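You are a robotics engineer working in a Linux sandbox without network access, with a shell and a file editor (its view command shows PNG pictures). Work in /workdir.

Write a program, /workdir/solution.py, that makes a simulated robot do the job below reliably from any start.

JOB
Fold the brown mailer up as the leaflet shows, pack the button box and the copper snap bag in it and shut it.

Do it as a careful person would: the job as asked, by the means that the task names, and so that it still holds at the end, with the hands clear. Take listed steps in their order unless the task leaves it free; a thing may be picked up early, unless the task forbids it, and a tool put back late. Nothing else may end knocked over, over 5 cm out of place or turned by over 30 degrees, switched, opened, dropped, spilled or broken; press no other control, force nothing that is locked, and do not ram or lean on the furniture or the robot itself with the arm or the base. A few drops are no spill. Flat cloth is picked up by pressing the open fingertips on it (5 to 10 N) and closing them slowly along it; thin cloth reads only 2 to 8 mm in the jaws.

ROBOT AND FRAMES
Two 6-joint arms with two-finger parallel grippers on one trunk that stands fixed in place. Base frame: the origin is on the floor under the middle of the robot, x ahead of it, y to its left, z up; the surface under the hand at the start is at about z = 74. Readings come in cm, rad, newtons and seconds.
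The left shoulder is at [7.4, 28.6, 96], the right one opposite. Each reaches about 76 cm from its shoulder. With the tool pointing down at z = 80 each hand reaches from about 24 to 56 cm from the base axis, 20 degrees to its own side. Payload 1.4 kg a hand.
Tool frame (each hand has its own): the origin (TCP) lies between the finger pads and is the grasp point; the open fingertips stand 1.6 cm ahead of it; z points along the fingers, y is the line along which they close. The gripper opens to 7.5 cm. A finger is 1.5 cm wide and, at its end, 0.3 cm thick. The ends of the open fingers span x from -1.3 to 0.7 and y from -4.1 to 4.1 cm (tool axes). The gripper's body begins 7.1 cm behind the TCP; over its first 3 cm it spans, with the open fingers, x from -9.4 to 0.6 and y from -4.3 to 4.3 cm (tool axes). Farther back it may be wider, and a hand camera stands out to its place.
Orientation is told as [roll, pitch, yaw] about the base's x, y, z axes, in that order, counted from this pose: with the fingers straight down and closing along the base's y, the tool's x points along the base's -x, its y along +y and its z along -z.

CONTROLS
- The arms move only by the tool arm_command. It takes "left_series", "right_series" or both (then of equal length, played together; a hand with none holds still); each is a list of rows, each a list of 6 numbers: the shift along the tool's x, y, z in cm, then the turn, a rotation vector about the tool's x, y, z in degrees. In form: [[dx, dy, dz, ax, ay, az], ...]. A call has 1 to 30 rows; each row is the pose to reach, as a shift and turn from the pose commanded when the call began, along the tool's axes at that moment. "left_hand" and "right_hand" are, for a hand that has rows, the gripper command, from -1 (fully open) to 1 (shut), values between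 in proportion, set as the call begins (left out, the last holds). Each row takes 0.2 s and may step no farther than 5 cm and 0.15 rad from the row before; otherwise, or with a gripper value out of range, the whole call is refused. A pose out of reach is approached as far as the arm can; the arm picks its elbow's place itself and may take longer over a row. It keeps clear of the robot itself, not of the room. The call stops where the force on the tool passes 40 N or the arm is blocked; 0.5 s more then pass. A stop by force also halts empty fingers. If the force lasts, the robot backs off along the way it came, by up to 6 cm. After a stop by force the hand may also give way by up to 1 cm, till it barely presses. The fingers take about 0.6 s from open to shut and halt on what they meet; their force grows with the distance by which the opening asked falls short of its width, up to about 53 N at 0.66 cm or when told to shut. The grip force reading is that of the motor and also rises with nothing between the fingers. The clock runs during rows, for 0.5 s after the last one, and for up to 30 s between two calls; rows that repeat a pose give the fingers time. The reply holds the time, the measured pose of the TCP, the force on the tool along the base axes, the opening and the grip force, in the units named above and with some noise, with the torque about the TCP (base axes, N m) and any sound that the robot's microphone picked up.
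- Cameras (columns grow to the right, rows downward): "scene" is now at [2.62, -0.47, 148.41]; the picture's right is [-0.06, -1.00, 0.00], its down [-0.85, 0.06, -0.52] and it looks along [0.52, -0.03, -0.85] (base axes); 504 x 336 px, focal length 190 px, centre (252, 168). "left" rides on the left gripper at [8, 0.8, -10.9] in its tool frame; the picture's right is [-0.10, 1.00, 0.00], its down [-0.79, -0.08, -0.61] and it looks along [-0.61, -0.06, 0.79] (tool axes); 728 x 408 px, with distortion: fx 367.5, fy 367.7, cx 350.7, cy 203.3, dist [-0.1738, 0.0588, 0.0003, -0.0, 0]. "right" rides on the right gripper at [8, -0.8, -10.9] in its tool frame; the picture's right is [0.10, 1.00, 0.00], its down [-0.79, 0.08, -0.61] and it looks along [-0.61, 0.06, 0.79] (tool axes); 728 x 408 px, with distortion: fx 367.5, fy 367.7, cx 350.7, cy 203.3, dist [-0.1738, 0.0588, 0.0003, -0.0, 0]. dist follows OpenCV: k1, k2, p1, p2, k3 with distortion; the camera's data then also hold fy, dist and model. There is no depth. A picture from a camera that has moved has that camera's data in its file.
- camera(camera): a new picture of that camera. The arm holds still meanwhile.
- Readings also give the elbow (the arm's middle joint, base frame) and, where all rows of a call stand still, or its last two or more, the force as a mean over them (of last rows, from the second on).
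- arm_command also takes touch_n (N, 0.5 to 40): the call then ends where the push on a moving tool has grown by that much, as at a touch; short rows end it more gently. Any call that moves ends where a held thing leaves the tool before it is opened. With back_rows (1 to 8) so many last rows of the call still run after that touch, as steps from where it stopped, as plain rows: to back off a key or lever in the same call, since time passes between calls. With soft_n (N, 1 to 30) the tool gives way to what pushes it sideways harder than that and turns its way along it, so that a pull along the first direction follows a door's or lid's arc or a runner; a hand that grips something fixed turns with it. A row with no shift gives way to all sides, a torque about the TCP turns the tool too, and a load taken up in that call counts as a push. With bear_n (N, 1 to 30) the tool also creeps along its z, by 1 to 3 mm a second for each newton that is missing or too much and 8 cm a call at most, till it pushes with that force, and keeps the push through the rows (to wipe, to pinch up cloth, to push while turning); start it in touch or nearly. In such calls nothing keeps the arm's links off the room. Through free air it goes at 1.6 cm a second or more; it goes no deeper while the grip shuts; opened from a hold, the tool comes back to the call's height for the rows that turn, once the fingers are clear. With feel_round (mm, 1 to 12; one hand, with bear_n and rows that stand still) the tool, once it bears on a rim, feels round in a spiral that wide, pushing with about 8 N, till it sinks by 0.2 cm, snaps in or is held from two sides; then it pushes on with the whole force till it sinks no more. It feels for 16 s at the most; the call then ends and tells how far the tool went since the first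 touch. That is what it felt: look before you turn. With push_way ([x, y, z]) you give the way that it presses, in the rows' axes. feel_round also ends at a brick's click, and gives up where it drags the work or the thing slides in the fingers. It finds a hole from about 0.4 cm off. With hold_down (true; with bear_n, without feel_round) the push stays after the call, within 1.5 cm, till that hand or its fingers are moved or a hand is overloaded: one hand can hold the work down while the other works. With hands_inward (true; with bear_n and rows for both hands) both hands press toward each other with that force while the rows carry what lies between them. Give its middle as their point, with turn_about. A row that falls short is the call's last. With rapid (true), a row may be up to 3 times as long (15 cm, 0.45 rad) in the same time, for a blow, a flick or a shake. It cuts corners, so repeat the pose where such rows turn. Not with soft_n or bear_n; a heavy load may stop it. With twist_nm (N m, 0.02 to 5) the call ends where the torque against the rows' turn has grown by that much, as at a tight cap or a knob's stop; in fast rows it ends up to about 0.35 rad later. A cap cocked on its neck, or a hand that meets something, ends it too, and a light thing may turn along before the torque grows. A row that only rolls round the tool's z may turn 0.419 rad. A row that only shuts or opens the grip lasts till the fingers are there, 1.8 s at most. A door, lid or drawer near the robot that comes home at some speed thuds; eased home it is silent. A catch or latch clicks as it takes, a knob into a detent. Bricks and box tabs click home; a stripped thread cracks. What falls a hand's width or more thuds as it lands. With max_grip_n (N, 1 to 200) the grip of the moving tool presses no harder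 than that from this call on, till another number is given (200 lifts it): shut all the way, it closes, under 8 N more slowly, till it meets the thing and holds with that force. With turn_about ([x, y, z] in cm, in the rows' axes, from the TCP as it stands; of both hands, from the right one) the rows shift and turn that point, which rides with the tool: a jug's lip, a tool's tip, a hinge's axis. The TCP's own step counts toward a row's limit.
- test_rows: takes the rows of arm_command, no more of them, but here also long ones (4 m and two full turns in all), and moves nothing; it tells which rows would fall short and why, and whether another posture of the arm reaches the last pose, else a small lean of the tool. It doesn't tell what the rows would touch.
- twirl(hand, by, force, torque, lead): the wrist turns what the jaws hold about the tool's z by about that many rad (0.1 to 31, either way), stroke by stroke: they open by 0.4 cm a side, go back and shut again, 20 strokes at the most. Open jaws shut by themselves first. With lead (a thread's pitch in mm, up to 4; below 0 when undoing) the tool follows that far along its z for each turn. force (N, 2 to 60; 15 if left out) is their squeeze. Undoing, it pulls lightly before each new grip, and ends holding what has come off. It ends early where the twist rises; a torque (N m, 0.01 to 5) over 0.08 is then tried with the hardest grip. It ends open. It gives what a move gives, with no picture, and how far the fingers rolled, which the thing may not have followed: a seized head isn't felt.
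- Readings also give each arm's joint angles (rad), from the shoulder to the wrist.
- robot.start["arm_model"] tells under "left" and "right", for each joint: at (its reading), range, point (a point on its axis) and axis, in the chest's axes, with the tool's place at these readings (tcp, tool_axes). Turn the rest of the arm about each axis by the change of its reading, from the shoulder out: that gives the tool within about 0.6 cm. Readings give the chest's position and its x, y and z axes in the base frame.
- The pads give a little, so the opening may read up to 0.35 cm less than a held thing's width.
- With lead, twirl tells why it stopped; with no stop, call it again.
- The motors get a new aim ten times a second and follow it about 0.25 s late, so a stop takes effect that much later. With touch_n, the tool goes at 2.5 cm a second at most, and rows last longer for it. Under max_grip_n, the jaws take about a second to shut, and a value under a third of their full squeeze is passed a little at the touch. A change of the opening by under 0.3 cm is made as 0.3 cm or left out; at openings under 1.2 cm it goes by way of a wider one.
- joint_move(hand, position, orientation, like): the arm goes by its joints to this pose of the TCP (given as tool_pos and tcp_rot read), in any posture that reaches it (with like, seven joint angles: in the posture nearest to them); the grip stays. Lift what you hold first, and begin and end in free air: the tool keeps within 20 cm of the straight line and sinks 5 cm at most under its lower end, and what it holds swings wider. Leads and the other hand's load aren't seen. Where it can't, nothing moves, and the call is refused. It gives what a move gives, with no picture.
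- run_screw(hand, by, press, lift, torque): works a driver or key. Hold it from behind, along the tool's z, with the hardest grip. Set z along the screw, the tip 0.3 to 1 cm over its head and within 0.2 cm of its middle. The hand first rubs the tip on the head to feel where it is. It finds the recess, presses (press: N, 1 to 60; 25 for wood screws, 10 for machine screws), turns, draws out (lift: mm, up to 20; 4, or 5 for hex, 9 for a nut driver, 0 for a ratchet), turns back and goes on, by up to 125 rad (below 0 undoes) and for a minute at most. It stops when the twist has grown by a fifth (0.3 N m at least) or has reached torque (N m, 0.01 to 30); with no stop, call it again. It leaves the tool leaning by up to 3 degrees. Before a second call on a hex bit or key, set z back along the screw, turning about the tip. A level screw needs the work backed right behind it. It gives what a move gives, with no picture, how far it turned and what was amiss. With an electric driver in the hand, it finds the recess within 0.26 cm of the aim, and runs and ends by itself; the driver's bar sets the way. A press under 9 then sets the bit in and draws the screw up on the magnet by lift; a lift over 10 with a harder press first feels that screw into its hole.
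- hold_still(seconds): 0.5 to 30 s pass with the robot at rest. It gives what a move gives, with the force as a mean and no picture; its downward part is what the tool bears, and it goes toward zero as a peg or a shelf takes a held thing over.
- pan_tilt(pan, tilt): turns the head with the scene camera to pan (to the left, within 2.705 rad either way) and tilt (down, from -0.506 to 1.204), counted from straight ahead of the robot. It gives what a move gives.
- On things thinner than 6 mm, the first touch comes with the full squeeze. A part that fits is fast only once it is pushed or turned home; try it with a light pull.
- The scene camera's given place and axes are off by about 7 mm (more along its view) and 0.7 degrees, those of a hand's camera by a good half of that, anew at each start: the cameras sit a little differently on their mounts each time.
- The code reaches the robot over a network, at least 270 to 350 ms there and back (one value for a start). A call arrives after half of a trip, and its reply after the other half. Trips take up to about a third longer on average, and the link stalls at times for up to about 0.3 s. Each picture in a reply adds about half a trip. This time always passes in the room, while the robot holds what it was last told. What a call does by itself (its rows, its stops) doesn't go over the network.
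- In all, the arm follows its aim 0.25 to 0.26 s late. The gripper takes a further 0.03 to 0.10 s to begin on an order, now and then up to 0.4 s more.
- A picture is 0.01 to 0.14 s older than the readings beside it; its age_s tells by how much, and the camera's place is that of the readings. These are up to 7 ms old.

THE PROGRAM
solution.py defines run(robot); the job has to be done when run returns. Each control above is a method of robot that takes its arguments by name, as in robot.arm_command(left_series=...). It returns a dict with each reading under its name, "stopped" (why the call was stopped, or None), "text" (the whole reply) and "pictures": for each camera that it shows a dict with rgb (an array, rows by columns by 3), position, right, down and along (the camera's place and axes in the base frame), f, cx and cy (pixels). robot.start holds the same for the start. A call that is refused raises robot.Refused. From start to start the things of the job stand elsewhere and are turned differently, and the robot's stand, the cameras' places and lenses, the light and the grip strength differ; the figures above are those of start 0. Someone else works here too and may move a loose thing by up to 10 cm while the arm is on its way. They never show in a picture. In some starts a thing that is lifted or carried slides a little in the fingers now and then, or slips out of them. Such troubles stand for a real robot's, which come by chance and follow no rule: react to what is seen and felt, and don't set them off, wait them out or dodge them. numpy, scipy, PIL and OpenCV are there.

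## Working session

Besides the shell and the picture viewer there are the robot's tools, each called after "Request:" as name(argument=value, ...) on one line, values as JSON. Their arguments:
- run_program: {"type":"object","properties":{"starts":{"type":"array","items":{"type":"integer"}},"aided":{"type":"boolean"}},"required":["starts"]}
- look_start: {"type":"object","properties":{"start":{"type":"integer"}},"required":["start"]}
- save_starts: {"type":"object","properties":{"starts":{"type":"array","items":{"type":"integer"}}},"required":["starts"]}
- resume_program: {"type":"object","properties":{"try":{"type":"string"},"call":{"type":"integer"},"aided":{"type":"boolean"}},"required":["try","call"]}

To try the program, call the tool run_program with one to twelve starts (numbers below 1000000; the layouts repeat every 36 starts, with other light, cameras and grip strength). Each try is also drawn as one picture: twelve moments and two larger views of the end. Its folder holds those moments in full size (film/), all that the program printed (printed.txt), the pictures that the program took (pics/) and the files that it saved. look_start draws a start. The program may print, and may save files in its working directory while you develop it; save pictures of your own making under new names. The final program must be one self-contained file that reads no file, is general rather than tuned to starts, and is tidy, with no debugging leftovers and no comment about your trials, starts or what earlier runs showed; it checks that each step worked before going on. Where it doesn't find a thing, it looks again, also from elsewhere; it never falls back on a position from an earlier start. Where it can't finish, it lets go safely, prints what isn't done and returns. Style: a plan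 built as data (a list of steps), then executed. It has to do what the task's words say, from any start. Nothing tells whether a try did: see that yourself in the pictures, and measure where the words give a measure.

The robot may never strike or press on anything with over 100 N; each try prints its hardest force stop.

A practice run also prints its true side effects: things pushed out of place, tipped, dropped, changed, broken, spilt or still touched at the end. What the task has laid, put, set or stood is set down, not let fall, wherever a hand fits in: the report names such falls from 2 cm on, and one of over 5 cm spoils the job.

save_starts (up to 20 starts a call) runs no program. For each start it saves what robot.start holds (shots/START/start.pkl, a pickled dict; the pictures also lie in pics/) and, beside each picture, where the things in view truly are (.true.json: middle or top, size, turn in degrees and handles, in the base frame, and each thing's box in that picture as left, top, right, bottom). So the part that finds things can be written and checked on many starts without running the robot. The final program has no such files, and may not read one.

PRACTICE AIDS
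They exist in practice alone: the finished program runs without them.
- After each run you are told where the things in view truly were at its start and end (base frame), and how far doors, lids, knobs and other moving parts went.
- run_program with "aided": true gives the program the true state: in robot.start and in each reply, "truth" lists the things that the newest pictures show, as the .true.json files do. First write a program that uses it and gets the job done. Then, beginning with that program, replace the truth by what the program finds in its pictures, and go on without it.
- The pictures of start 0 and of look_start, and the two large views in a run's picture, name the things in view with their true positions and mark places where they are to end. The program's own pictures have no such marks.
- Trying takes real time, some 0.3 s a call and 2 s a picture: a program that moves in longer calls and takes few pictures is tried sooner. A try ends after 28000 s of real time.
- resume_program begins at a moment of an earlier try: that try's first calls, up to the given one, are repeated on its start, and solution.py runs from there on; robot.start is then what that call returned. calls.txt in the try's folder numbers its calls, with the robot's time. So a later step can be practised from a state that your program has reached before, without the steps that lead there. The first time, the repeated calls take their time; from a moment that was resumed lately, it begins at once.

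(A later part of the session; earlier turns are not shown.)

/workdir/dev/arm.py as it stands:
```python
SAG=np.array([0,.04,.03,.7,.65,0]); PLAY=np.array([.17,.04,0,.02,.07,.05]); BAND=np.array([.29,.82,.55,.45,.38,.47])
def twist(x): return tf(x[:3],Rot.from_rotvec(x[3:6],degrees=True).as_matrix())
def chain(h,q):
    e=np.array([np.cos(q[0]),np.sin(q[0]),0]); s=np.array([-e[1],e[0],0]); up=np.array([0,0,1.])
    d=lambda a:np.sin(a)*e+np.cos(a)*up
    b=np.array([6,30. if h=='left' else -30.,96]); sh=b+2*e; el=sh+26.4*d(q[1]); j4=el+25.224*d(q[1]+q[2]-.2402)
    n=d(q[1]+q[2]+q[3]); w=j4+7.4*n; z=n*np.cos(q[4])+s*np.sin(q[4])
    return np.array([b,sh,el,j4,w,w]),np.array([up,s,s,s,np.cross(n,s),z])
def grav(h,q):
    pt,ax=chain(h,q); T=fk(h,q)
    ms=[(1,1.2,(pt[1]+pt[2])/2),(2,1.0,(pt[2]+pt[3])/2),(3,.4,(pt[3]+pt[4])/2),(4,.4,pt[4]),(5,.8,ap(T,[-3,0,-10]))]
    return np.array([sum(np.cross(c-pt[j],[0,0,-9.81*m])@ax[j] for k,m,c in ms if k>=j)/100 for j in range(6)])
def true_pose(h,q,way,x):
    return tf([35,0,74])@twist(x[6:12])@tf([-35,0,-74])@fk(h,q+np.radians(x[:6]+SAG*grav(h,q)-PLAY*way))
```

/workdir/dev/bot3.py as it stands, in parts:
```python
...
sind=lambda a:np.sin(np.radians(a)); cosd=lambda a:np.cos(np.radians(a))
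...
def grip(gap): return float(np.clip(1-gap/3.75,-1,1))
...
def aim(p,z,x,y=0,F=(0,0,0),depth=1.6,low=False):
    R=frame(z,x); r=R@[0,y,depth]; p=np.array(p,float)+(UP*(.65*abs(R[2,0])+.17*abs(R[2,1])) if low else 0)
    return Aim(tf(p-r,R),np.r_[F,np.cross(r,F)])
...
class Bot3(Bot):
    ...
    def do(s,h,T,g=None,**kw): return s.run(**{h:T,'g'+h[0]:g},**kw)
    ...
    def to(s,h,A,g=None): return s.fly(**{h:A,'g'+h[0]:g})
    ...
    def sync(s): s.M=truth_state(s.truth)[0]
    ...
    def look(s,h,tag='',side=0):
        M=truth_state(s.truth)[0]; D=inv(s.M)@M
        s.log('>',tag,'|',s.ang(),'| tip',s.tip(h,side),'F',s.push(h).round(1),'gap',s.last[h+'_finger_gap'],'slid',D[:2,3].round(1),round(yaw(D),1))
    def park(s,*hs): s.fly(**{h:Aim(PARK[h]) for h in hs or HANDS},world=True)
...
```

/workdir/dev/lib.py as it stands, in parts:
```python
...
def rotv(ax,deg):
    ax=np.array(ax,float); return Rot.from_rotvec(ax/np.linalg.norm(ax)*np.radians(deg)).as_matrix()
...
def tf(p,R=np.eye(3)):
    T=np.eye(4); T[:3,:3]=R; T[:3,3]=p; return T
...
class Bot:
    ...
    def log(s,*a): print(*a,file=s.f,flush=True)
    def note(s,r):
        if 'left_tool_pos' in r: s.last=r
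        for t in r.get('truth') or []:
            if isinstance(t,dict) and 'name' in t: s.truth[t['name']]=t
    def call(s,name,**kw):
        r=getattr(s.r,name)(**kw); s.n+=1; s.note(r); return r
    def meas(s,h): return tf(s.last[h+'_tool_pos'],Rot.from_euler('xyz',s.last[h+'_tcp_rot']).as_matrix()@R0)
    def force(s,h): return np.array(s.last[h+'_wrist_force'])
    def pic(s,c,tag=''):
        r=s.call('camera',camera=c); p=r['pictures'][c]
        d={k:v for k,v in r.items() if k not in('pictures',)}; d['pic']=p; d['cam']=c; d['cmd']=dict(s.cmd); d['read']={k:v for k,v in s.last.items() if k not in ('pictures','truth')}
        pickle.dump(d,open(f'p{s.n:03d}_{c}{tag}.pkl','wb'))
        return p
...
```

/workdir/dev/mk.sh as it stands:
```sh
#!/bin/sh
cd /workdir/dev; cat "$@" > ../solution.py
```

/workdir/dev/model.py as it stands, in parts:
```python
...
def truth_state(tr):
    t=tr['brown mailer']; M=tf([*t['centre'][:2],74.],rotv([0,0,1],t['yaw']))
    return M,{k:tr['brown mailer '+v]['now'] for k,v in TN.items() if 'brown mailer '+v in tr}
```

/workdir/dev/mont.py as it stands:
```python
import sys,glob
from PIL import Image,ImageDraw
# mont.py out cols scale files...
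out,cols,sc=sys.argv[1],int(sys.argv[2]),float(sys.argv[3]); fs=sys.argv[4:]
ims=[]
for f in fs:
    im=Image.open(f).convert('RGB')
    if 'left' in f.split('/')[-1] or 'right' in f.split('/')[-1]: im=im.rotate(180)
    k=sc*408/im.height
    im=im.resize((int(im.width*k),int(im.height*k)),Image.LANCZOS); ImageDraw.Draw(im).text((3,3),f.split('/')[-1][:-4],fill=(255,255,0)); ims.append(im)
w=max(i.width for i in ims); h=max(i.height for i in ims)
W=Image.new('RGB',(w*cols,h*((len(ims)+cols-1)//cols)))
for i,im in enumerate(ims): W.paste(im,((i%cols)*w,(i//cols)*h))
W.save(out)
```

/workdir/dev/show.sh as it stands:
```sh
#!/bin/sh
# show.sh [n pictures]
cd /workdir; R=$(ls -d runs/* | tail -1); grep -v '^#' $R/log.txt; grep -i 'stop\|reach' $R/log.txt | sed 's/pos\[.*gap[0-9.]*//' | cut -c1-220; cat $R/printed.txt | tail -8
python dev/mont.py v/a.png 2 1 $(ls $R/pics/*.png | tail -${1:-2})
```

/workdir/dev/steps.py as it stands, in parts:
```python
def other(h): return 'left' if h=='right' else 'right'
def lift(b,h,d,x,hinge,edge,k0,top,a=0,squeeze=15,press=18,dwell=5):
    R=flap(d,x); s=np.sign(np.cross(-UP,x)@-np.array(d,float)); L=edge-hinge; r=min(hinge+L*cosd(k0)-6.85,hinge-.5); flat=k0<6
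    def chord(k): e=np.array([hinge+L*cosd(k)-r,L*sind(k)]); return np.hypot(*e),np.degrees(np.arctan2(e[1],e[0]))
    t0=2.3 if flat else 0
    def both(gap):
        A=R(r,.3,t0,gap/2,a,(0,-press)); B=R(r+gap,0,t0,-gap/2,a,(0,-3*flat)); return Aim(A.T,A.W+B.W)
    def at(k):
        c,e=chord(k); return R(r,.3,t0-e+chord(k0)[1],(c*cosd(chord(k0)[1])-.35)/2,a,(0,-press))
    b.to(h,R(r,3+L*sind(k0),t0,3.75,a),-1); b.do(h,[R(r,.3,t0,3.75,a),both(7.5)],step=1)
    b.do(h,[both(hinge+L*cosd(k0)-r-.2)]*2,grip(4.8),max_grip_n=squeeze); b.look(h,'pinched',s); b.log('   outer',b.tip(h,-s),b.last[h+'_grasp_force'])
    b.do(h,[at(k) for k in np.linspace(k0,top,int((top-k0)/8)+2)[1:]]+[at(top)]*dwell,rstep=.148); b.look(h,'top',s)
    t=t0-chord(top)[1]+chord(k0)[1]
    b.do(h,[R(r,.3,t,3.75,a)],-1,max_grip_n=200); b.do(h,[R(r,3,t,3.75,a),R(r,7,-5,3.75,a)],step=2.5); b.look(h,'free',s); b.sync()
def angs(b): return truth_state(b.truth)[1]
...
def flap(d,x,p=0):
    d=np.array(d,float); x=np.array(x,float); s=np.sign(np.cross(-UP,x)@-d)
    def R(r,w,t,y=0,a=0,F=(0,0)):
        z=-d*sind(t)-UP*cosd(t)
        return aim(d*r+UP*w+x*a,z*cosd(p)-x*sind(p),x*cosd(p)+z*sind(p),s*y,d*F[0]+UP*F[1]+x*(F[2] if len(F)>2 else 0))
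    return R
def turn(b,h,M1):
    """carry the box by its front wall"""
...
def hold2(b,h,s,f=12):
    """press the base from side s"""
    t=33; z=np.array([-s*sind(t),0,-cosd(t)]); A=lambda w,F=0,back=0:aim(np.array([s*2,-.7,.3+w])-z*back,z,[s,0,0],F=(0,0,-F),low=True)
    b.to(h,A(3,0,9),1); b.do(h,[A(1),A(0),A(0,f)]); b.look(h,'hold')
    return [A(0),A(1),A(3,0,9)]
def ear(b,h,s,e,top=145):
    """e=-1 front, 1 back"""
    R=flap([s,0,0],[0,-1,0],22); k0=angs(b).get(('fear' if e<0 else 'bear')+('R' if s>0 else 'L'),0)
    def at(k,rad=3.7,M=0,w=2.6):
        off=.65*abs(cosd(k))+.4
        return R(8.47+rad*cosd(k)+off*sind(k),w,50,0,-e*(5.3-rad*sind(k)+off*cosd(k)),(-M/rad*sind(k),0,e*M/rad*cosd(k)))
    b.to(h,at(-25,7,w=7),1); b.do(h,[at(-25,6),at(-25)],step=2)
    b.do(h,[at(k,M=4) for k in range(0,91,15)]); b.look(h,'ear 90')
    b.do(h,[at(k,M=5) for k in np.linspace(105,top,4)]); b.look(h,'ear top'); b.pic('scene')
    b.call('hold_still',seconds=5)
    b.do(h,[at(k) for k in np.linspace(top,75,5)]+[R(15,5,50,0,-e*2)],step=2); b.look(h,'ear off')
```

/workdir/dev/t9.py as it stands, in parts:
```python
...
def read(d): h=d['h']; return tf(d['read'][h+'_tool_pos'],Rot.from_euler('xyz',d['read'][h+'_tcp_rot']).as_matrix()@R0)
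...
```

View /workdir/v/a.png

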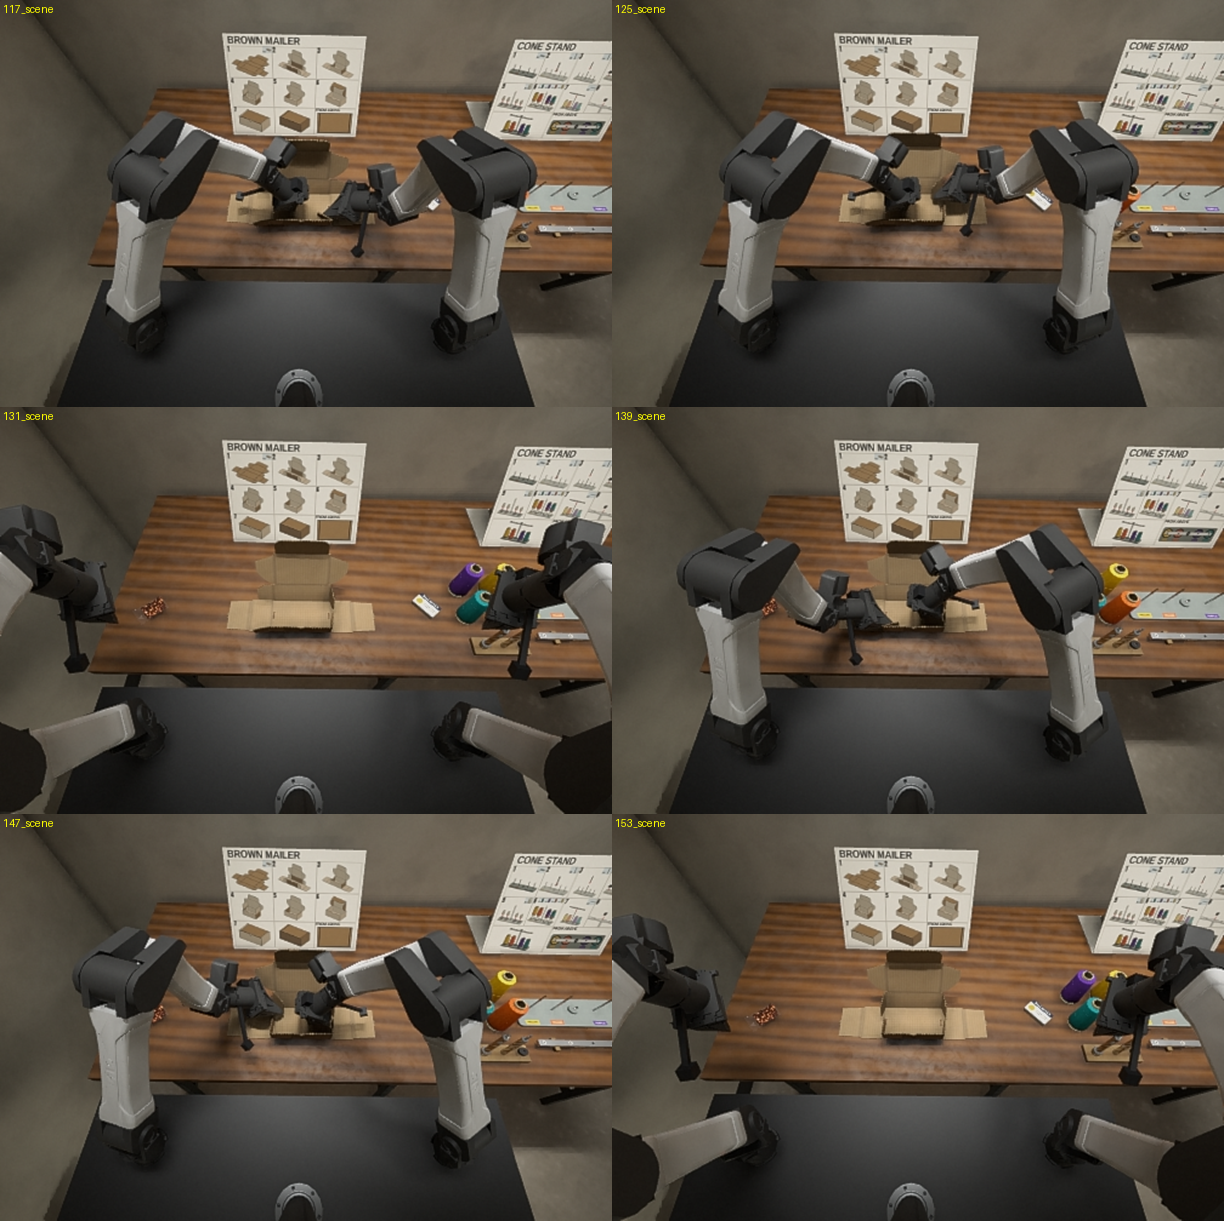

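```bash
cd /workdir/dev; python - <<'EOF'
s=open('steps.py').read()
s=s.replace("squeeze=15,press=18,dwell=5):","squeeze=15,press=15,dwell=5,inset=2):")
s=s.replace("r=min(hinge+L*cosd(k0)-6.85,hinge-.5); flat=k0<6","r=float(np.clip(hinge+L*cosd(k0)-6.85,hinge-inset,hinge-.35)); flat=k0<6; g0=hinge+L*cosd(k0)-r+.65")
s=s.replace("b.to(h,R(r,3+L*sind(k0),t0,3.75,a),-1); b.do(h,[R(r,.3,t0,3.75,a),both(7.5)],step=1)","b.to(h,R(r,3+L*sind(k0),t0,g0/2,a),grip(g0)); b.do(h,[R(r,.3,t0,g0/2,a),both(g0)],step=1)")
s+='''def roll(b,h,s,a=1.,c=4.6):
    R=flap([s,0,0],[0,-1,0],22); n='R' if s>0 else 'L'; k=angs(b)['inner'+n]; e=lambda a:np.array([cosd(a),sind(a)])
    def at(o,f,t,gap=0,M=8):
        tp=min(90,max(8,f-k-5)); P=np.array([8.83,.15])+6.1*e(o)+.67*e(o+tp)+c*e(o+f)+.25*e(o+f-90)
        d=P-[8.83,.15] if o<90 else c*e(o+f); F=M*np.array([-d[1],d[0]])/(d@d)
        return R(*P,t,gap/2,a,F)
    f0=k+13
    b.to(h,R(25,7,55,0,a),1); b.do(h,[R(23.5,.8,55,0,a),R(20,.8,55,0,a)],step=1.2); b.look(h,'under')
    b.do(h,[at(o,f0,55) for o in range(0,46,15)]); b.look(h,'o45')
    b.do(h,[at(o,f0,55) for o in (60,75)]); b.look(h,'o75'); b.pic('scene')
    b.do(h,[at(75,f0,50,6.5)]*2,grip(6.5),step=1.2); b.look(h,'opened',s)
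    b.do(h,[at(91,f0,45,6.5)]); b.look(h,'o91',s)
    b.do(h,[at(91,f,t,6.5) for f,t in ((50,37),(70,27),(90,15))]); b.look(h,'level',s); b.pic('scene')
    b.do(h,[at(91,f,t,6.5) for f,t in ((108,7),(125,0))]); b.look(h,'35 down',s)
    b.do(h,[at(91,125,0,4.9)]*2,grip(4.9),max_grip_n=25); b.look(h,'backed',s)
    b.do(h,[at(91,150,0,3.4)]*2,grip(3.4)); b.look(h,'60 down',s); b.pic('scene')
    G=R(8.5,1.7,0,0,a)
    b.do(h,[G]*6,1); b.look(h,'shut',s); b.log(b.last['text'][-400:])
    b.do(h,[G]*3,grip(2.5),max_grip_n=200); b.look(h,'opened',s); b.do(h,R(8.5,9,0,0,a+3),step=2.5)
'''
open('steps.py','w').write(s)
EOF
cat > e14.py <<'EOF'
def run(robot):
    b=Bot3(robot,31); b.sync()
    for s,h,n in ((1,'right','R'),):
        for i in range(3):
            k=angs(b)['inner'+n]
            if k<17: lift(b,h,[s,0,0],[0,-1,0],15.6,21.59,k,k+35,3.3,squeeze=12,inset=.35)
        out=hold2(b,other(h),-s)
        roll(b,h,s); b.do(other(h),out,step=2.5); b.park(); b.pic('scene'); b.look(h,'end')
EOF
sh mk.sh lib.py model.py arm.py bot3.py steps.py e14.py; tail -1 ../runs/039_start31/calls.txt; grep -B1 -A1 '^#42' ../runs/039_start31/log.txt | cut -c1-200
```

```text
119 309.8 s camera
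#41 t269.1 fly l pos[30.76 15.61 82.26] err[0.57 0.34 0.26] rerr[ 0.96 -0.64  0.79] F[0.7 1.4 2.8] gap0.0 
#42 t270.2  l pos[30.75 15.61 82.26] err[-1.64  3.44  4.45] rerr[0.79 0.77 0.17] F[0.3 1.7 2. ] gap0.0  left hand out of reach, approached as far as the arm can: row 1 (row 1: the arm would meet the r
#43 t273.1  l pos[37.79  9.44 77.82] err[-0.65  0.24 -0.25] rerr[-0.05  0.67 -0.17] F[-2.5  3.2  2.8] gap0.0 
```

Request:
resume_program(try="039_start31", call=119, aided=true)

```text
start 31: the program ran to its end; ended at 383 s after 35 calls; force stops 0; side effects: none; picture: runs/040_start31/film.png
truly, at the start (base frame, cm): brown mailer middle [46.1, 10.5, 74.1], turned 17.0 degrees; button box middle [44.4, -37.6, 74.9], turned -140.0 degrees; brown mailer inside top [46.0, 10.9, 74.3], turned 17.0 degrees; copper snap bag middle [41.7, 44.8, 74.9], turned 41.0 degrees; knurled mast rod middle [31.5, -51.0, 81.0], turned -90.0 degrees; plain mast rod middle [31.5, -56.5, 81.0], turned -90.0 degrees; teal thread cone middle [41.5, -49.2, 79.6], turned 120.0 degrees; peg block middle [31.5, -56.0, 75.2], turned -90.0 degrees; brown mailer left lid wing middle [31.8, 23.1, 74.1], turned to 0.0 degrees (shut 90.0, open 0.0); orange thread cone middle [41.5, -58.5, 79.6], turned -20.0 degrees; brown mailer left back ear middle [33.5, 15.0, 74.1], turned to 0.0 degrees (shut 90.0, open 0.0); black thumb nut middle [31.5, -61.5, 76.1], turned -90.0 degrees; brown mailer lid middle [41.3, 26.0, 74.1], turned to -0.0 degrees (shut 90.0, open 0.0); brown mailer tuck flap middle [39.1, 33.3, 74.1], turned to -0.0 degrees (shut 90.0, open 0.0); purple thread cone middle [51.0, -49.2, 79.6], turned 50.0 degrees; brown mailer back wall middle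 [43.7, 18.3, 74.1], turned to -0.0 degrees (shut 90.0, open 0.0)
truly, at the end (base frame, cm): brown mailer middle [41.7, 3.1, 74.1], turned -94.0 degrees; button box middle [44.4, -37.6, 74.9], turned -140.0 degrees; brown mailer inside top [42.1, 3.1, 74.3], turned -94.0 degrees; copper snap bag middle [41.7, 44.8, 74.9], turned 41.0 degrees; knurled mast rod middle [31.5, -51.0, 81.0], turned -90.0 degrees; plain mast rod middle [31.5, -56.5, 81.0], turned -90.0 degrees; teal thread cone middle [41.5, -49.2, 79.6], turned 120.0 degrees; peg block middle [31.5, -56.0, 75.2], turned -90.0 degrees; orange thread cone middle [41.5, -58.5, 79.6], turned -20.0 degrees; black thumb nut middle [31.5, -61.5, 76.1], turned -90.0 degrees; purple thread cone middle [51.0, -49.2, 79.6], turned 50.0 degrees; brown mailer left inner wall middle [43.1, 21.6, 74.2], turned to -0.1 degrees (shut 90.0, open 0.0); brown mailer right inner wall middle [40.6, -11.3, 81.8], turned to 26.9 degrees (shut 90.0, open 0.0); brown mailer left wall top middle [42.8, 18.3, 74.2], turned to -0.1 degrees (shut 90.0, open 0.0); brown mailer left front ear middle [38.3, 11.7, 77.7], turned to 93.8 degrees (shut 90.0, open 0.0); brown mailer right wall top middle [40.7, -10.3, 78.7], turned to 1.4 degrees (shut 90.0, open 0.0)
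truly, parts that move: brown mailer left lid wing turns from 90 (shut) to 0 (open) degrees: 0 at the start, -0.3 to 0.7 on the way, -0.3 at the end; brown mailer left back ear turns from 90 (shut) to 0 (open) degrees: 0 at the start, -1.3 to 134.6 on the way, 78.7 at the end; brown mailer lid turns from 90 (shut) to 0 (open) degrees: -0 at the start, -1.6 to 0.1 on the way, -1.3 at the end; brown mailer tuck flap turns from 90 (shut) to 0 (open) degrees: -0 at the start, -0 to 27.5 on the way, 25.1 at the end; brown mailer back wall turns from 90 (shut) to 0 (open) degrees: -0 at the start, -0 to 80.2 on the way, 69.8 at the end; brown mailer left front ear turns from 90 (shut) to 0 (open) degrees: -8 at the start, -8 to 159.5 on the way, 93.8 at the end; brown mailer front wall turns from 90 (shut) to 0 (open) degrees: 86.6 at the start, 65.1 to 90.9 on the way, 69.9 at the end; brown mailer right front ear turns from 90 (shut) to 0 (open) degrees: -7.9 at the start, -7.9 to 145.6 on the way, 85.3 at the end
```

```bash
sh /workdir/dev/show.sh 4
```

```text
> pinched | front=77 back=72 tuck=25 bearR=79 fearR=85 bearL=79 fearL=94 | tip [15.31 -3.57  0.28] F [  1.3   0.4 -17.1] gap 6.27 slid [ 0.1 -0.1] 0.0
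   outer [21.58 -3.59  0.05] 13.8
> top | front=77 back=70 lid=-2 tuck=25 topR=5 innerR=31 bearR=87 fearR=85 bearL=79 fearL=94 | tip [15.38 -3.7   0.43] F [  0.5   1.5 -11.5] gap 6.03 slid [ 0.1 -0.1] 0.0
> free | front=77 back=70 lid=-2 tuck=25 innerR=11 bearR=79 fearR=85 bearL=79 fearL=94 | tip [15.26 -3.37  6.81] F [-0.1  0.   0.4] gap 7.5 slid [0.2 0. ] 1.0
> pinched | front=77 back=70 tuck=25 innerR=11 bearR=79 fearR=85 bearL=79 fearL=94 | tip [15.38 -3.69  0.3 ] F [  2.    0.4 -12.9] gap 5.98 slid [0. 0.] -0.0
   outer [21.36 -3.71  0.23] 14.8
> top | front=77 back=70 tuck=25 innerR=44 bearR=86 fearR=85 bearL=79 fearL=94 | tip [15.67 -3.88  0.49] F [  0.1   1.7 -11. ] gap 5.5 slid [0. 0.] -0.0
> free | front=77 back=70 tuck=25 innerR=19 bearR=79 fearR=85 bearL=79 fearL=94 | tip [15.28 -3.33  6.93] F [-0.1 -0.   0. ] gap 7.5 slid [0.  0.1] -0.0
> hold | front=77 back=70 tuck=25 innerR=19 bearR=79 fearR=85 bearL=79 fearL=94 | tip [-2.29 -1.23  0.45] F [  0.1   0.2 -12. ] gap 0.0 slid [0. 0.] -0.0
> under | front=77 back=70 tuck=25 innerR=20 bearR=79 fearR=85 bearL=79 fearL=94 | tip [20.13 -1.32  0.85] F [-1.5  1.  -0.8] gap 0.0 slid [0. 0.] -0.0
> o45 | front=77 back=70 tuck=25 outerR=42 topR=8 innerR=32 bearR=79 fearR=85 bearL=79 fearL=94 | tip [14.96 -1.11  9.7 ] F [-2.2  1.6 -0.6] gap 0.0 slid [0. 0.] -0.0
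> o75 | front=77 back=70 tuck=25 outerR=71 topR=8 innerR=33 bearR=81 fearR=85 bearL=79 fearL=94 | tip [ 9.56 -1.1  11.23] F [-2.2  1.2 -0.6] gap 0.0 slid [0. 0.] -0.0
> opened | front=77 back=70 tuck=25 outerR=52 topR=2 innerR=22 bearR=79 fearR=85 bearL=79 fearL=94 | tip [ 9.35 -1.04 11.21] F [-0.1  0.2 -0.3] gap 6.47 slid [0. 0.] -0.0
> o91 | front=77 back=70 tuck=25 outerR=76 innerR=21 bearR=84 fearR=85 bearL=79 fearL=94 | tip [ 6.22 -1.02 11.6 ] F [-3.8  2.  -4.8] gap 6.45 slid [0. 0.] -0.0
> level | front=77 back=70 tuck=25 outerR=90 innerR=20 bearR=90 fearR=90 bearL=79 fearL=94 | tip [ 2.85 -1.03  8.31] F [-1.2  2.4 -7.2] gap 6.45 slid [0. 0.] -0.0
> 35 down | front=77 back=70 tuck=25 outerR=55 topR=13 innerR=47 bearR=79 fearR=85 bearL=79 fearL=94 | tip [ 6.22 -1.2   3.69] F [-1.   0.  -1.9] gap 6.49 slid [0. 0.] -0.0
> backed | front=77 back=70 tuck=25 outerR=58 topR=12 innerR=47 bearR=79 fearR=85 bearL=79 fearL=94 | tip [ 7.39 -1.31  3.71] F [-3.2  0.4 -4.1] gap 5.08 slid [0. 0.] -0.0
> 60 down | front=74 back=70 tuck=25 outerR=51 topR=15 innerR=54 bearR=79 fearR=74 bearL=79 fearL=94 | tip [ 9.26 -1.48  3.23] F [ -3.8   3.5 -12.6] gap 3.81 slid [0. 0.] -0.0
> shut | front=65 back=70 tuck=25 outerR=57 topR=13 innerR=47 bearR=79 fearR=72 bearL=79 fearL=94 | tip [10.45 -1.62  3.95] F [ -5.4   5.1 -13.6] gap 2.07 slid [0. 0.] -0.0
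]
right_finger_gap: 2.07
right_grasp_force: 19.7
right_joint angles: [0.581, 0.517, 0.0, 1.946, 0.389, 1.827, 0.504]
right_elbow: [18.61, -21.72, 118.91]
right joints allow a turn about the tool's z of: [1.396, -2.618]
chest position: [-0.06, 0.0, 96.01]
chest axes: [[1.0, 0.0, 0.0004], [0.0, 1.0, 0.0001], [-0.0004, -0.0001, 1.0]]
head pan, tilt: [0.017, 1.058]
stops so far: 1, the hardest at 40 N
> opened | front=70 back=70 tuck=25 outerR=50 topR=12 innerR=53 bearR=79 fearR=82 bearL=79 fearL=94 | tip [10.75 -1.55  3.43] F [ -5.7   3.8 -11. ] gap 2.53 slid [0. 0.] -0.0
> end | front=70 back=70 tuck=25 outerR=55 innerR=27 bearR=79 fearR=85 bearL=79 fearL=94 | tip [ 38.05 -13.95  21.63] F [ 0.1  0.2 -1.1] gap 2.46 slid [-3.1  0.9] -5.0
stops so far: 1, the hardest at 40 N
```

View /workdir/v/a.png

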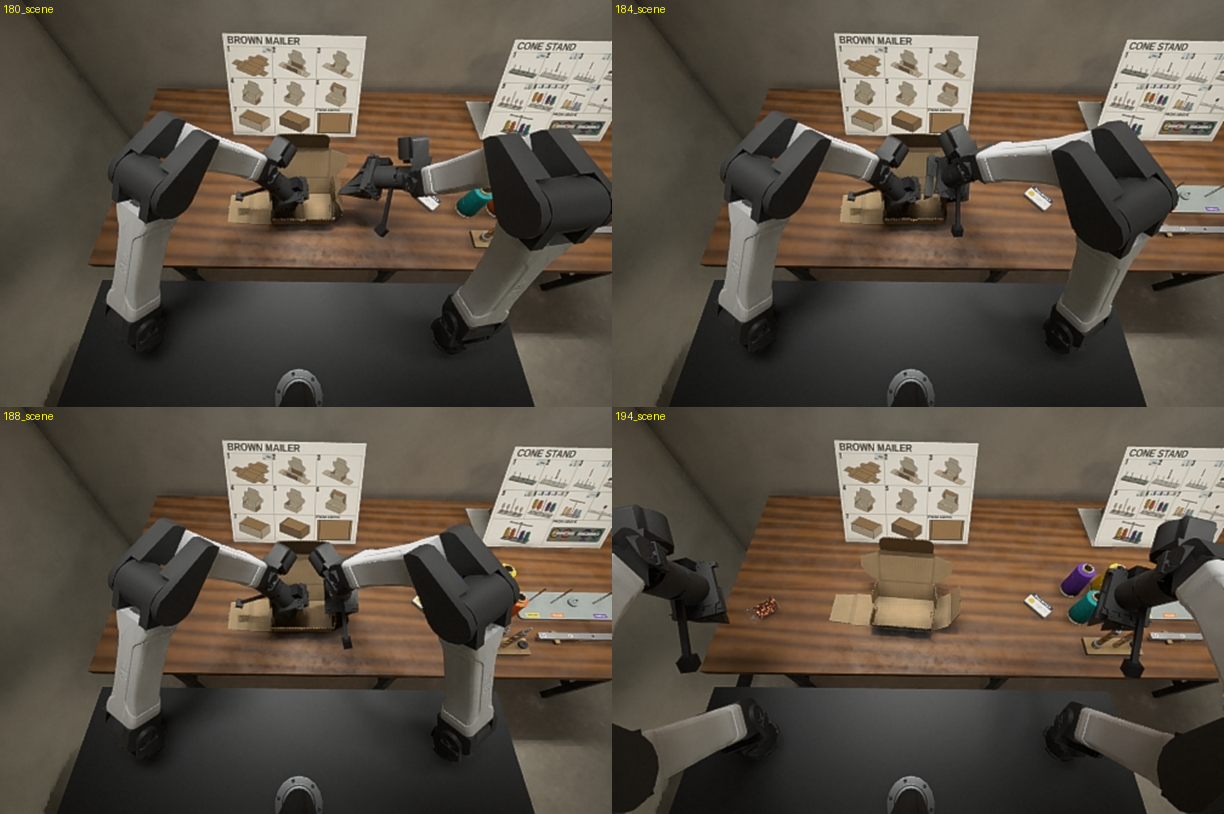

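```bash
cd /workdir/dev; cat > e15.py <<'EOF'
def run(robot):
    b=Bot3(robot,31); b.sync()
    def st(t,tag):
        if t: b.call('hold_still',seconds=t)
        a=truth_state({x['name']:x for x in b.last['truth']}|{'brown mailer':b.truth['brown mailer']})[1]
        b.log('>',tag,t,{k:a.get(k) for k in ('front','back','lid','tuck','fearR','fearL')})
    st(1,'rest'); st(30,'rest'); st(30,'rest')
    out=hold2(b,'left',-1); h='right'; st(0,'held')
    z=[-.6,.3,-.74]; A=lambda v,w=5,F=0:aim([6,v,w],z,[-.3,-1,0],F=(0,F,0))
    b.to(h,A(-9,9),1); b.do(h,A(-8.5))
    for dwell in (1,30):
        b.do(h,A(-5.7,F=2)); st(0,'pushed'); st(dwell,'pushed'); b.do(h,A(-8.5)); st(0,'free'); st(5,'free'); st(30,'free')
    b.do(h,[A(-8.5,9),A(-3,9),A(-3)])
    for v in (-6,-7,-8):
        b.do(h,A(v)); st(0,'out'); b.do(h,A(-3)); st(0,'free'); st(10,'free')
EOF
sh mk.sh lib.py model.py arm.py bot3.py steps.py e15.py
```

```text
(no output)
```

Request:
resume_program(try="039_start31", call=119, aided=true)

```text
start 31: the program ran to its end; ended at 547 s after 29 calls; force stops 0; side effects: order box is still touched; picture: runs/041_start31/film.png
truly, at the start (base frame, cm): brown mailer middle [46.1, 10.5, 74.1], turned 17.0 degrees; button box middle [44.4, -37.6, 74.9], turned -140.0 degrees; brown mailer inside top [46.0, 10.9, 74.3], turned 17.0 degrees; copper snap bag middle [41.7, 44.8, 74.9], turned 41.0 degrees; knurled mast rod middle [31.5, -51.0, 81.0], turned -90.0 degrees; plain mast rod middle [31.5, -56.5, 81.0], turned -90.0 degrees; teal thread cone middle [41.5, -49.2, 79.6], turned 120.0 degrees; peg block middle [31.5, -56.0, 75.2], turned -90.0 degrees; brown mailer left lid wing middle [31.8, 23.1, 74.1], turned to 0.0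 degrees (shut 90.0, open 0.0); orange thread cone middle [41.5, -58.5, 79.6], turned -20.0 degrees; brown mailer left back ear middle [33.5, 15.0, 74.1], turned to 0.0 degrees (shut 90.0, open 0.0); black thumb nut middle [31.5, -61.5, 76.1], turned -90.0 degrees; brown mailer lid middle [41.3, 26.0, 74.1], turned to -0.0 degrees (shut 90.0, open 0.0); brown mailer tuck flap middle [39.1, 33.3, 74.1], turned to -0.0 degrees (shut 90.0, open 0.0); purple thread cone middle [51.0, -49.2, 79.6], turned 50.0 degrees; brown mailer back wall middle [43.7, 18.3, 74.1], turned to -0.0 degrees (shut 90.0, open 0.0)
truly, at the end (base frame, cm): brown mailer middle [40.9, 0.3, 74.1], turned -89.0 degrees; button box middle [44.4, -37.6, 74.9], turned -140.0 degrees; brown mailer inside top [41.3, 0.3, 74.3], turned -89.0 degrees; copper snap bag middle [41.7, 44.8, 74.9], turned 41.0 degrees; brown mailer right front ear middle [37.0, -8.5, 77.7], turned to 85.1 degrees (shut 90.0, open 0.0); brown mailer left front ear middle [36.7, 8.5, 77.7], turned to 93.8 degrees (shut 90.0, open 0.0); brown mailer front wall middle [34.7, 0.2, 77.0], turned to 69.9 degrees (shut 90.0, open 0.0); brown mailer left back ear middle [44.7, 9.2, 77.6], turned to 78.7 degrees (shut 90.0, open 0.0); brown mailer back wall middle [47.0, 0.3, 77.1], turned to 72.0 degrees (shut 90.0, open 0.0); brown mailer right back ear middle [44.9, -8.6, 77.6], turned to 78.8 degrees (shut 90.0, open 0.0); brown mailer right outer wall middle [41.0, -11.6, 74.2], turned to 0.0 degrees (shut 90.0, open 0.0); brown mailer left outer wall middle [40.7, 12.2, 74.2], turned to 0.1 degrees (shut 90.0, open 0.0); brown mailer right wall top middle [41.1, -15.0, 74.2], turned to -0.1 degrees (shut 90.0, open 0.0);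 brown mailer left wall top middle [40.6, 15.5, 74.2], turned to -0.1 degrees (shut 90.0, open 0.0); brown mailer right lid wing middle [49.7, -9.5, 84.7], turned to 0.3 degrees (shut 90.0, open 0.0); brown mailer lid middle [49.5, 0.4, 84.7], turned to -1.2 degrees (shut 90.0, open 0.0)
truly, parts that move: brown mailer left lid wing turns from 90 (shut) to 0 (open) degrees: 0 at the start, -0.3 to 0 on the way, -0.3 at the end; brown mailer left back ear turns from 90 (shut) to 0 (open) degrees: 0 at the start, 0 to 78.8 on the way, 78.7 at the end; brown mailer lid turns from 90 (shut) to 0 (open) degrees: -0 at the start, -1.5 to -0 on the way, -1.2 at the end; brown mailer tuck flap turns from 90 (shut) to 0 (open) degrees: -0 at the start, -0 to 25.4 on the way, 25.4 at the end; brown mailer back wall turns from 90 (shut) to 0 (open) degrees: -0 at the start, -0 to 72.1 on the way, 72 at the end; brown mailer right inner wall turns from 90 (shut) to 0 (open) degrees: -0 at the start, -0 to -0 on the way, -0 at the end; brown mailer left inner wall turns from 90 (shut) to 0 (open) degrees: -0.1 at the start, -0.1 to -0.1 on the way, -0.1 at the end; brown mailer left wall top turns from 90 (shut) to 0 (open) degrees: -0.1 at the start, -0.1 to -0.1 on the way, -0.1 at the end
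```

```bash
sh /workdir/dev/show.sh 1
```

```text
> rest 1 {'front': None, 'back': None, 'lid': None, 'tuck': None, 'fearR': None, 'fearL': None}
> rest 30 {'front': None, 'back': None, 'lid': None, 'tuck': None, 'fearR': None, 'fearL': None}
> rest 30 {'front': None, 'back': None, 'lid': None, 'tuck': None, 'fearR': None, 'fearL': None}
> hold | front=77 back=72 lid=-2 tuck=25 bearR=79 fearR=85 bearL=79 fearL=94 | tip [-2.24 -1.06  0.45] F [ -0.3  -0.2 -11.3] gap 0.0 slid [0. 0.] 0.0
> held 0 {'front': 77.2, 'back': 72.1, 'lid': -1.5, 'tuck': None, 'fearR': 85.4, 'fearL': 94.0}
> pushed 0 {'front': 92.7, 'back': 72.0, 'lid': -1.4, 'tuck': None, 'fearR': 85.4, 'fearL': 94.0}
> pushed 1 {'front': 92.7, 'back': 72.0, 'lid': -1.4, 'tuck': None, 'fearR': 85.4, 'fearL': 94.0}
> free 0 {'front': 86.9, 'back': 72.0, 'lid': -1.4, 'tuck': None, 'fearR': 85.4, 'fearL': 94.0}
> free 5 {'front': 86.9, 'back': 72.0, 'lid': -1.4, 'tuck': None, 'fearR': 85.3, 'fearL': 93.9}
> free 30 {'front': 86.9, 'back': 72.0, 'lid': -1.4, 'tuck': None, 'fearR': 85.3, 'fearL': 93.9}
> pushed 0 {'front': 92.7, 'back': 72.0, 'lid': -1.4, 'tuck': None, 'fearR': 85.3, 'fearL': 93.9}
> pushed 30 {'front': 92.7, 'back': 72.0, 'lid': -1.3, 'tuck': None, 'fearR': 85.3, 'fearL': 93.9}
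> free 0 {'front': 86.9, 'back': 72.0, 'lid': -1.3, 'tuck': None, 'fearR': 85.3, 'fearL': 93.9}
> free 5 {'front': 86.9, 'back': 72.0, 'lid': -1.3, 'tuck': None, 'fearR': 85.3, 'fearL': 93.9}
> free 30 {'front': 86.9, 'back': 72.0, 'lid': -1.3, 'tuck': None, 'fearR': 85.3, 'fearL': 93.9}
> out 0 {'front': 69.6, 'back': 72.0, 'lid': -1.3, 'tuck': None, 'fearR': 85.4, 'fearL': 93.9}
> free 0 {'front': 69.9, 'back': 72.0, 'lid': -1.3, 'tuck': None, 'fearR': 85.4, 'fearL': 93.9}
> free 10 {'front': 69.9, 'back': 72.0, 'lid': -1.3, 'tuck': None, 'fearR': 85.4, 'fearL': 93.8}
> out 0 {'front': 62.5, 'back': 72.0, 'lid': -1.3, 'tuck': None, 'fearR': 85.1, 'fearL': 93.8}
> free 0 {'front': 69.8, 'back': 72.0, 'lid': -1.3, 'tuck': None, 'fearR': 85.1, 'fearL': 93.8}
> free 10 {'front': 69.9, 'back': 72.0, 'lid': -1.3, 'tuck': None, 'fearR': 85.1, 'fearL': 93.8}
> out 0 {'front': 56.6, 'back': 72.0, 'lid': -1.3, 'tuck': None, 'fearR': 85.1, 'fearL': 93.8}
> free 0 {'front': 69.8, 'back': 72.0, 'lid': -1.3, 'tuck': None, 'fearR': 85.1, 'fearL': 93.8}
> free 10 {'front': 69.9, 'back': 72.0, 'lid': -1.2, 'tuck': None, 'fearR': 85.1, 'fearL': 93.8}
```

```bash
cd /workdir/dev; python - <<'EOF'
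s=open('steps.py').read()
a=s.index('def ear(')
s=s[:a]+'''def ear(b,h,s,e,top=147):
    """e=-1 front, 1 back"""
    R=flap([s,0,0],[0,-1,0],22); v0=5.17+2.4*cosd(angs(b)['front' if e<0 else 'back']-6)
    def at(k,rad=3.7,M=0,w=2.4):
        off=.65*abs(cosd(k))+.3
        return R(8.47+rad*cosd(k)+off*sind(k),w,50,0,-e*(v0-rad*sind(k)+off*cosd(k)),(-M/rad*sind(k),0,e*M/rad*cosd(k)))
    b.to(h,at(-18,6.5,w=7),1); b.do(h,[at(-18,6),at(-18)],step=2)
    b.do(h,[at(k,M=4) for k in np.linspace(0,top,10)]); b.look(h,'ear top')
    b.call('hold_still',seconds=5)
    b.do(h,[at(k) for k in np.linspace(top,75,5)]+[R(15,5,50,0,-e*2)],step=2); b.look(h,'ear off')
def straighten(b,h,s):
    R=flap([s,0,0],[0,-1,0],0)
    b.to(h,R(17,12,55,0,-11),1); b.do(h,[R(10.5,12,55,0,-11),R(10.5,12,55,0,-4.4),R(10.5,12,55,0,-8),R(17,12,55,0,-8)],step=2); b.look(h,'back up')
    R=flap([s,0,0],[0,-1,0],22)
    b.do(h,[R(17,9,40,0,8.5),R(6,5,40,0,8.5),R(6,5,40,0,5.6,(0,0,-1.5)),R(6,5,40,0,8),R(14,9,40,0,8)],step=2); b.look(h,'front up')
def roll(b,h,s,a=1.,c=4.2):
    R=flap([s,0,0],[0,-1,0],22); n='R' if s>0 else 'L'; k=angs(b)['inner'+n]; e=lambda a:np.array([cosd(a),sind(a)])
    def at(o,f,t,gap=0,M=8,c=c):
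        tp=min(90,max(8,f-k-5)); P=np.array([8.83,.15])+6.1*e(o)+.67*e(o+tp)+c*e(o+f)+.25*e(o+f-90)
        d=P-[8.83,.15] if o<90 else c*e(o+f); F=M*np.array([-d[1],d[0]])/(d@d)
        return R(*P,t,gap/2,a,F)
    f0=k+13
    if angs(b)['outer'+n]<35:
        b.to(h,R(25,7,55,0,a),1); b.do(h,[R(23.5,.8,55,0,a),R(20,.8,55,0,a)],step=1.2)
        b.do(h,[at(o,f0,55,c=4.5) for o in range(0,86,12)]); b.look(h,'o84')
        b.do(h,[at(o,f0,55,M=0) for o in range(72,10,-12)],step=3); b.look(h,'back')
    b.do(h,[at(22,k,50,6.5,0)]*2,grip(6.5),step=2)
    b.do(h,[at(o,f0,45,6.5) for o in (40,55,70,80,91)]); b.look(h,'o91',s)
    b.do(h,[at(91,f,t,6.5) for f,t in ((50,37),(70,27),(90,15))]); b.look(h,'level',s); b.pic('scene')
    b.do(h,[at(91,f,t,6.5) for f,t in ((108,7),(125,0))]); b.look(h,'35 down',s)
    b.do(h,[at(91,125,0,5.2)]*2,grip(5.2),max_grip_n=25); b.look(h,'backed',s)
    b.do(h,[at(91,150,0,3.6)]*2,grip(3.6)); b.look(h,'60 down',s); b.pic('scene')
    G=R(8.5,2.1,0,0,a)
    b.do(h,[G]*6,1); b.look(h,'shut',s); b.log([l for l in b.last['text'].split('\\n') if 'sound' in l or 'click' in l])
    b.do(h,[G]*3,grip(3),max_grip_n=200); b.look(h,'opened',s); b.do(h,R(8.5,9,0,0,a+3),step=2.5)
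'''
open('steps.py','w').write(s)
s=open('lib.py').read()
s=s.replace("s.n+=1; s.note(r); return r","s.n+=1; s.note(r)\n        if 'click' in r['text'] or 'thud' in r['text']: s.log('> SOUND',[l for l in r['text'].split('\\n') if 'click' in l or 'thud' in l])\n        return r")
open('lib.py','w').write(s)
EOF
cat > e13.py <<'EOF'
def run(robot):
    b=Bot3(robot,31); b.sync(); S=((1,'right','R'),(-1,'left','L'))
    turn(b,'right',tf([43.5,0,74],rotv(UP,-90)))
    b.park(); b.pic('scene'); b.sync()
    for s,h,n in S:
        for i in range(3):
            k=angs(b)['inner'+n]
            if k<17: lift(b,h,[s,0,0],[0,-1,0],15.6,21.59,k,k+38,3.3,squeeze=12,inset=.35)
    for s,h,n in S:
        b.park(h); out=hold2(b,other(h),-s)
        ear(b,h,s,-1); ear(b,h,s,1)
        if s<0: straighten(b,h,s); b.log('call',b.n); roll(b,h,s)
        b.do(other(h),out,step=2.5); b.park(); b.pic('scene'); b.sync(); b.look(h,'end')
EOF
sed -i 's/^R=.*//' show.sh; sh mk.sh lib.py model.py arm.py bot3.py steps.py e13.py
```

```text
(no output)
```

Request:
resume_program(try="038_start31", call=62, aided=true)

```text
start 31: the program ran to its end; ended at 423 s after 99 calls; force stops 0; side effects: none; picture: runs/042_start31/film.png
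truly, at the start (base frame, cm): brown mailer middle [46.1, 10.5, 74.1], turned 17.0 degrees; button box middle [44.4, -37.6, 74.9], turned -140.0 degrees; brown mailer inside top [46.0, 10.9, 74.3], turned 17.0 degrees; copper snap bag middle [41.7, 44.8, 74.9], turned 41.0 degrees; knurled mast rod middle [31.5, -51.0, 81.0], turned -90.0 degrees; plain mast rod middle [31.5, -56.5, 81.0], turned -90.0 degrees; teal thread cone middle [41.5, -49.2, 79.6], turned 120.0 degrees; peg block middle [31.5, -56.0, 75.2], turned -90.0 degrees; brown mailer left lid wing middle [31.8, 23.1, 74.1], turned to 0.0 degrees (shut 90.0, open 0.0); orange thread cone middle [41.5, -58.5, 79.6], turned -20.0 degrees; brown mailer left back ear middle [33.5, 15.0, 74.1], turned to 0.0 degrees (shut 90.0, open 0.0); black thumb nut middle [31.5, -61.5, 76.1], turned -90.0 degrees; brown mailer lid middle [41.3, 26.0, 74.1], turned to -0.0 degrees (shut 90.0, open 0.0); brown mailer tuck flap middle [39.1, 33.3, 74.1], turned to -0.0 degrees (shut 90.0, open 0.0); purple thread cone middle [51.0, -49.2, 79.6], turned 50.0 degrees; brown mailer back wall middle [43.7, 18.3, 74.1], turned to -0.0 degrees (shut 90.0, open 0.0)
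truly, at the end (base frame, cm): brown mailer middle [42.0, -0.2, 74.1], turned -80.0 degrees; button box middle [44.4, -37.6, 74.9], turned -140.0 degrees; brown mailer inside top [42.4, -0.2, 74.3], turned -80.0 degrees; copper snap bag middle [41.7, 44.8, 74.9], turned 41.0 degrees; knurled mast rod middle [31.5, -51.0, 81.0], turned -90.0 degrees; plain mast rod middle [31.5, -56.5, 81.0], turned -90.0 degrees; teal thread cone middle [41.5, -49.2, 79.6], turned 120.0 degrees; peg block middle [31.5, -56.0, 75.2], turned -90.0 degrees; orange thread cone middle [41.5, -58.5, 79.6], turned -20.0 degrees; brown mailer left inner wall middle [39.6, 12.8, 82.4], turned to 24.7 degrees (shut 90.0, open 0.0); black thumb nut middle [31.5, -61.5, 76.1], turned -90.0 degrees; purple thread cone middle [51.0, -49.2, 79.6], turned 50.0 degrees; brown mailer right inner wall middle [45.4, -18.3, 75.3], turned to 22.9 degrees (shut 90.0, open 0.0); brown mailer left lid wing middle [47.7, 10.8, 85.0], turned to 15.2 degrees (shut 90.0, open 0.0); yellow thread cone middle [51.0, -58.5, 79.6], turned -90.0 degrees; brown mailer right front ear middle [39.5, -9.4, 77.7], turned to 88.7 degrees (shut 90.0, open 0.0)
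truly, parts that move: brown mailer left lid wing turns from 90 (shut) to 0 (open) degrees: 0 at the start, 0 to 15.2 on the way, 15.2 at the end; brown mailer left back ear turns from 90 (shut) to 0 (open) degrees: 0 at the start, -1.3 to 137.7 on the way, 90.6 at the end; brown mailer lid turns from 90 (shut) to 0 (open) degrees: -0 at the start, -1.9 to 0.1 on the way, -1.5 at the end; brown mailer tuck flap turns from 90 (shut) to 0 (open) degrees: -0 at the start, -0 to 27.5 on the way, 20.6 at the end; brown mailer back wall turns from 90 (shut) to 0 (open) degrees: -0 at the start, -0 to 80.2 on the way, 75.1 at the end; brown mailer left front ear turns from 90 (shut) to 0 (open) degrees: -8 at the start, -14.5 to -7.9 on the way, -11.1 at the end; brown mailer front wall turns from 90 (shut) to 0 (open) degrees: 86.6 at the start, 62.4 to 90.3 on the way, 67.3 at the end; brown mailer right front ear turns from 90 (shut) to 0 (open) degrees: -7.9 at the start, -7.9 to 151.3 on the way, 88.7 at the end
```

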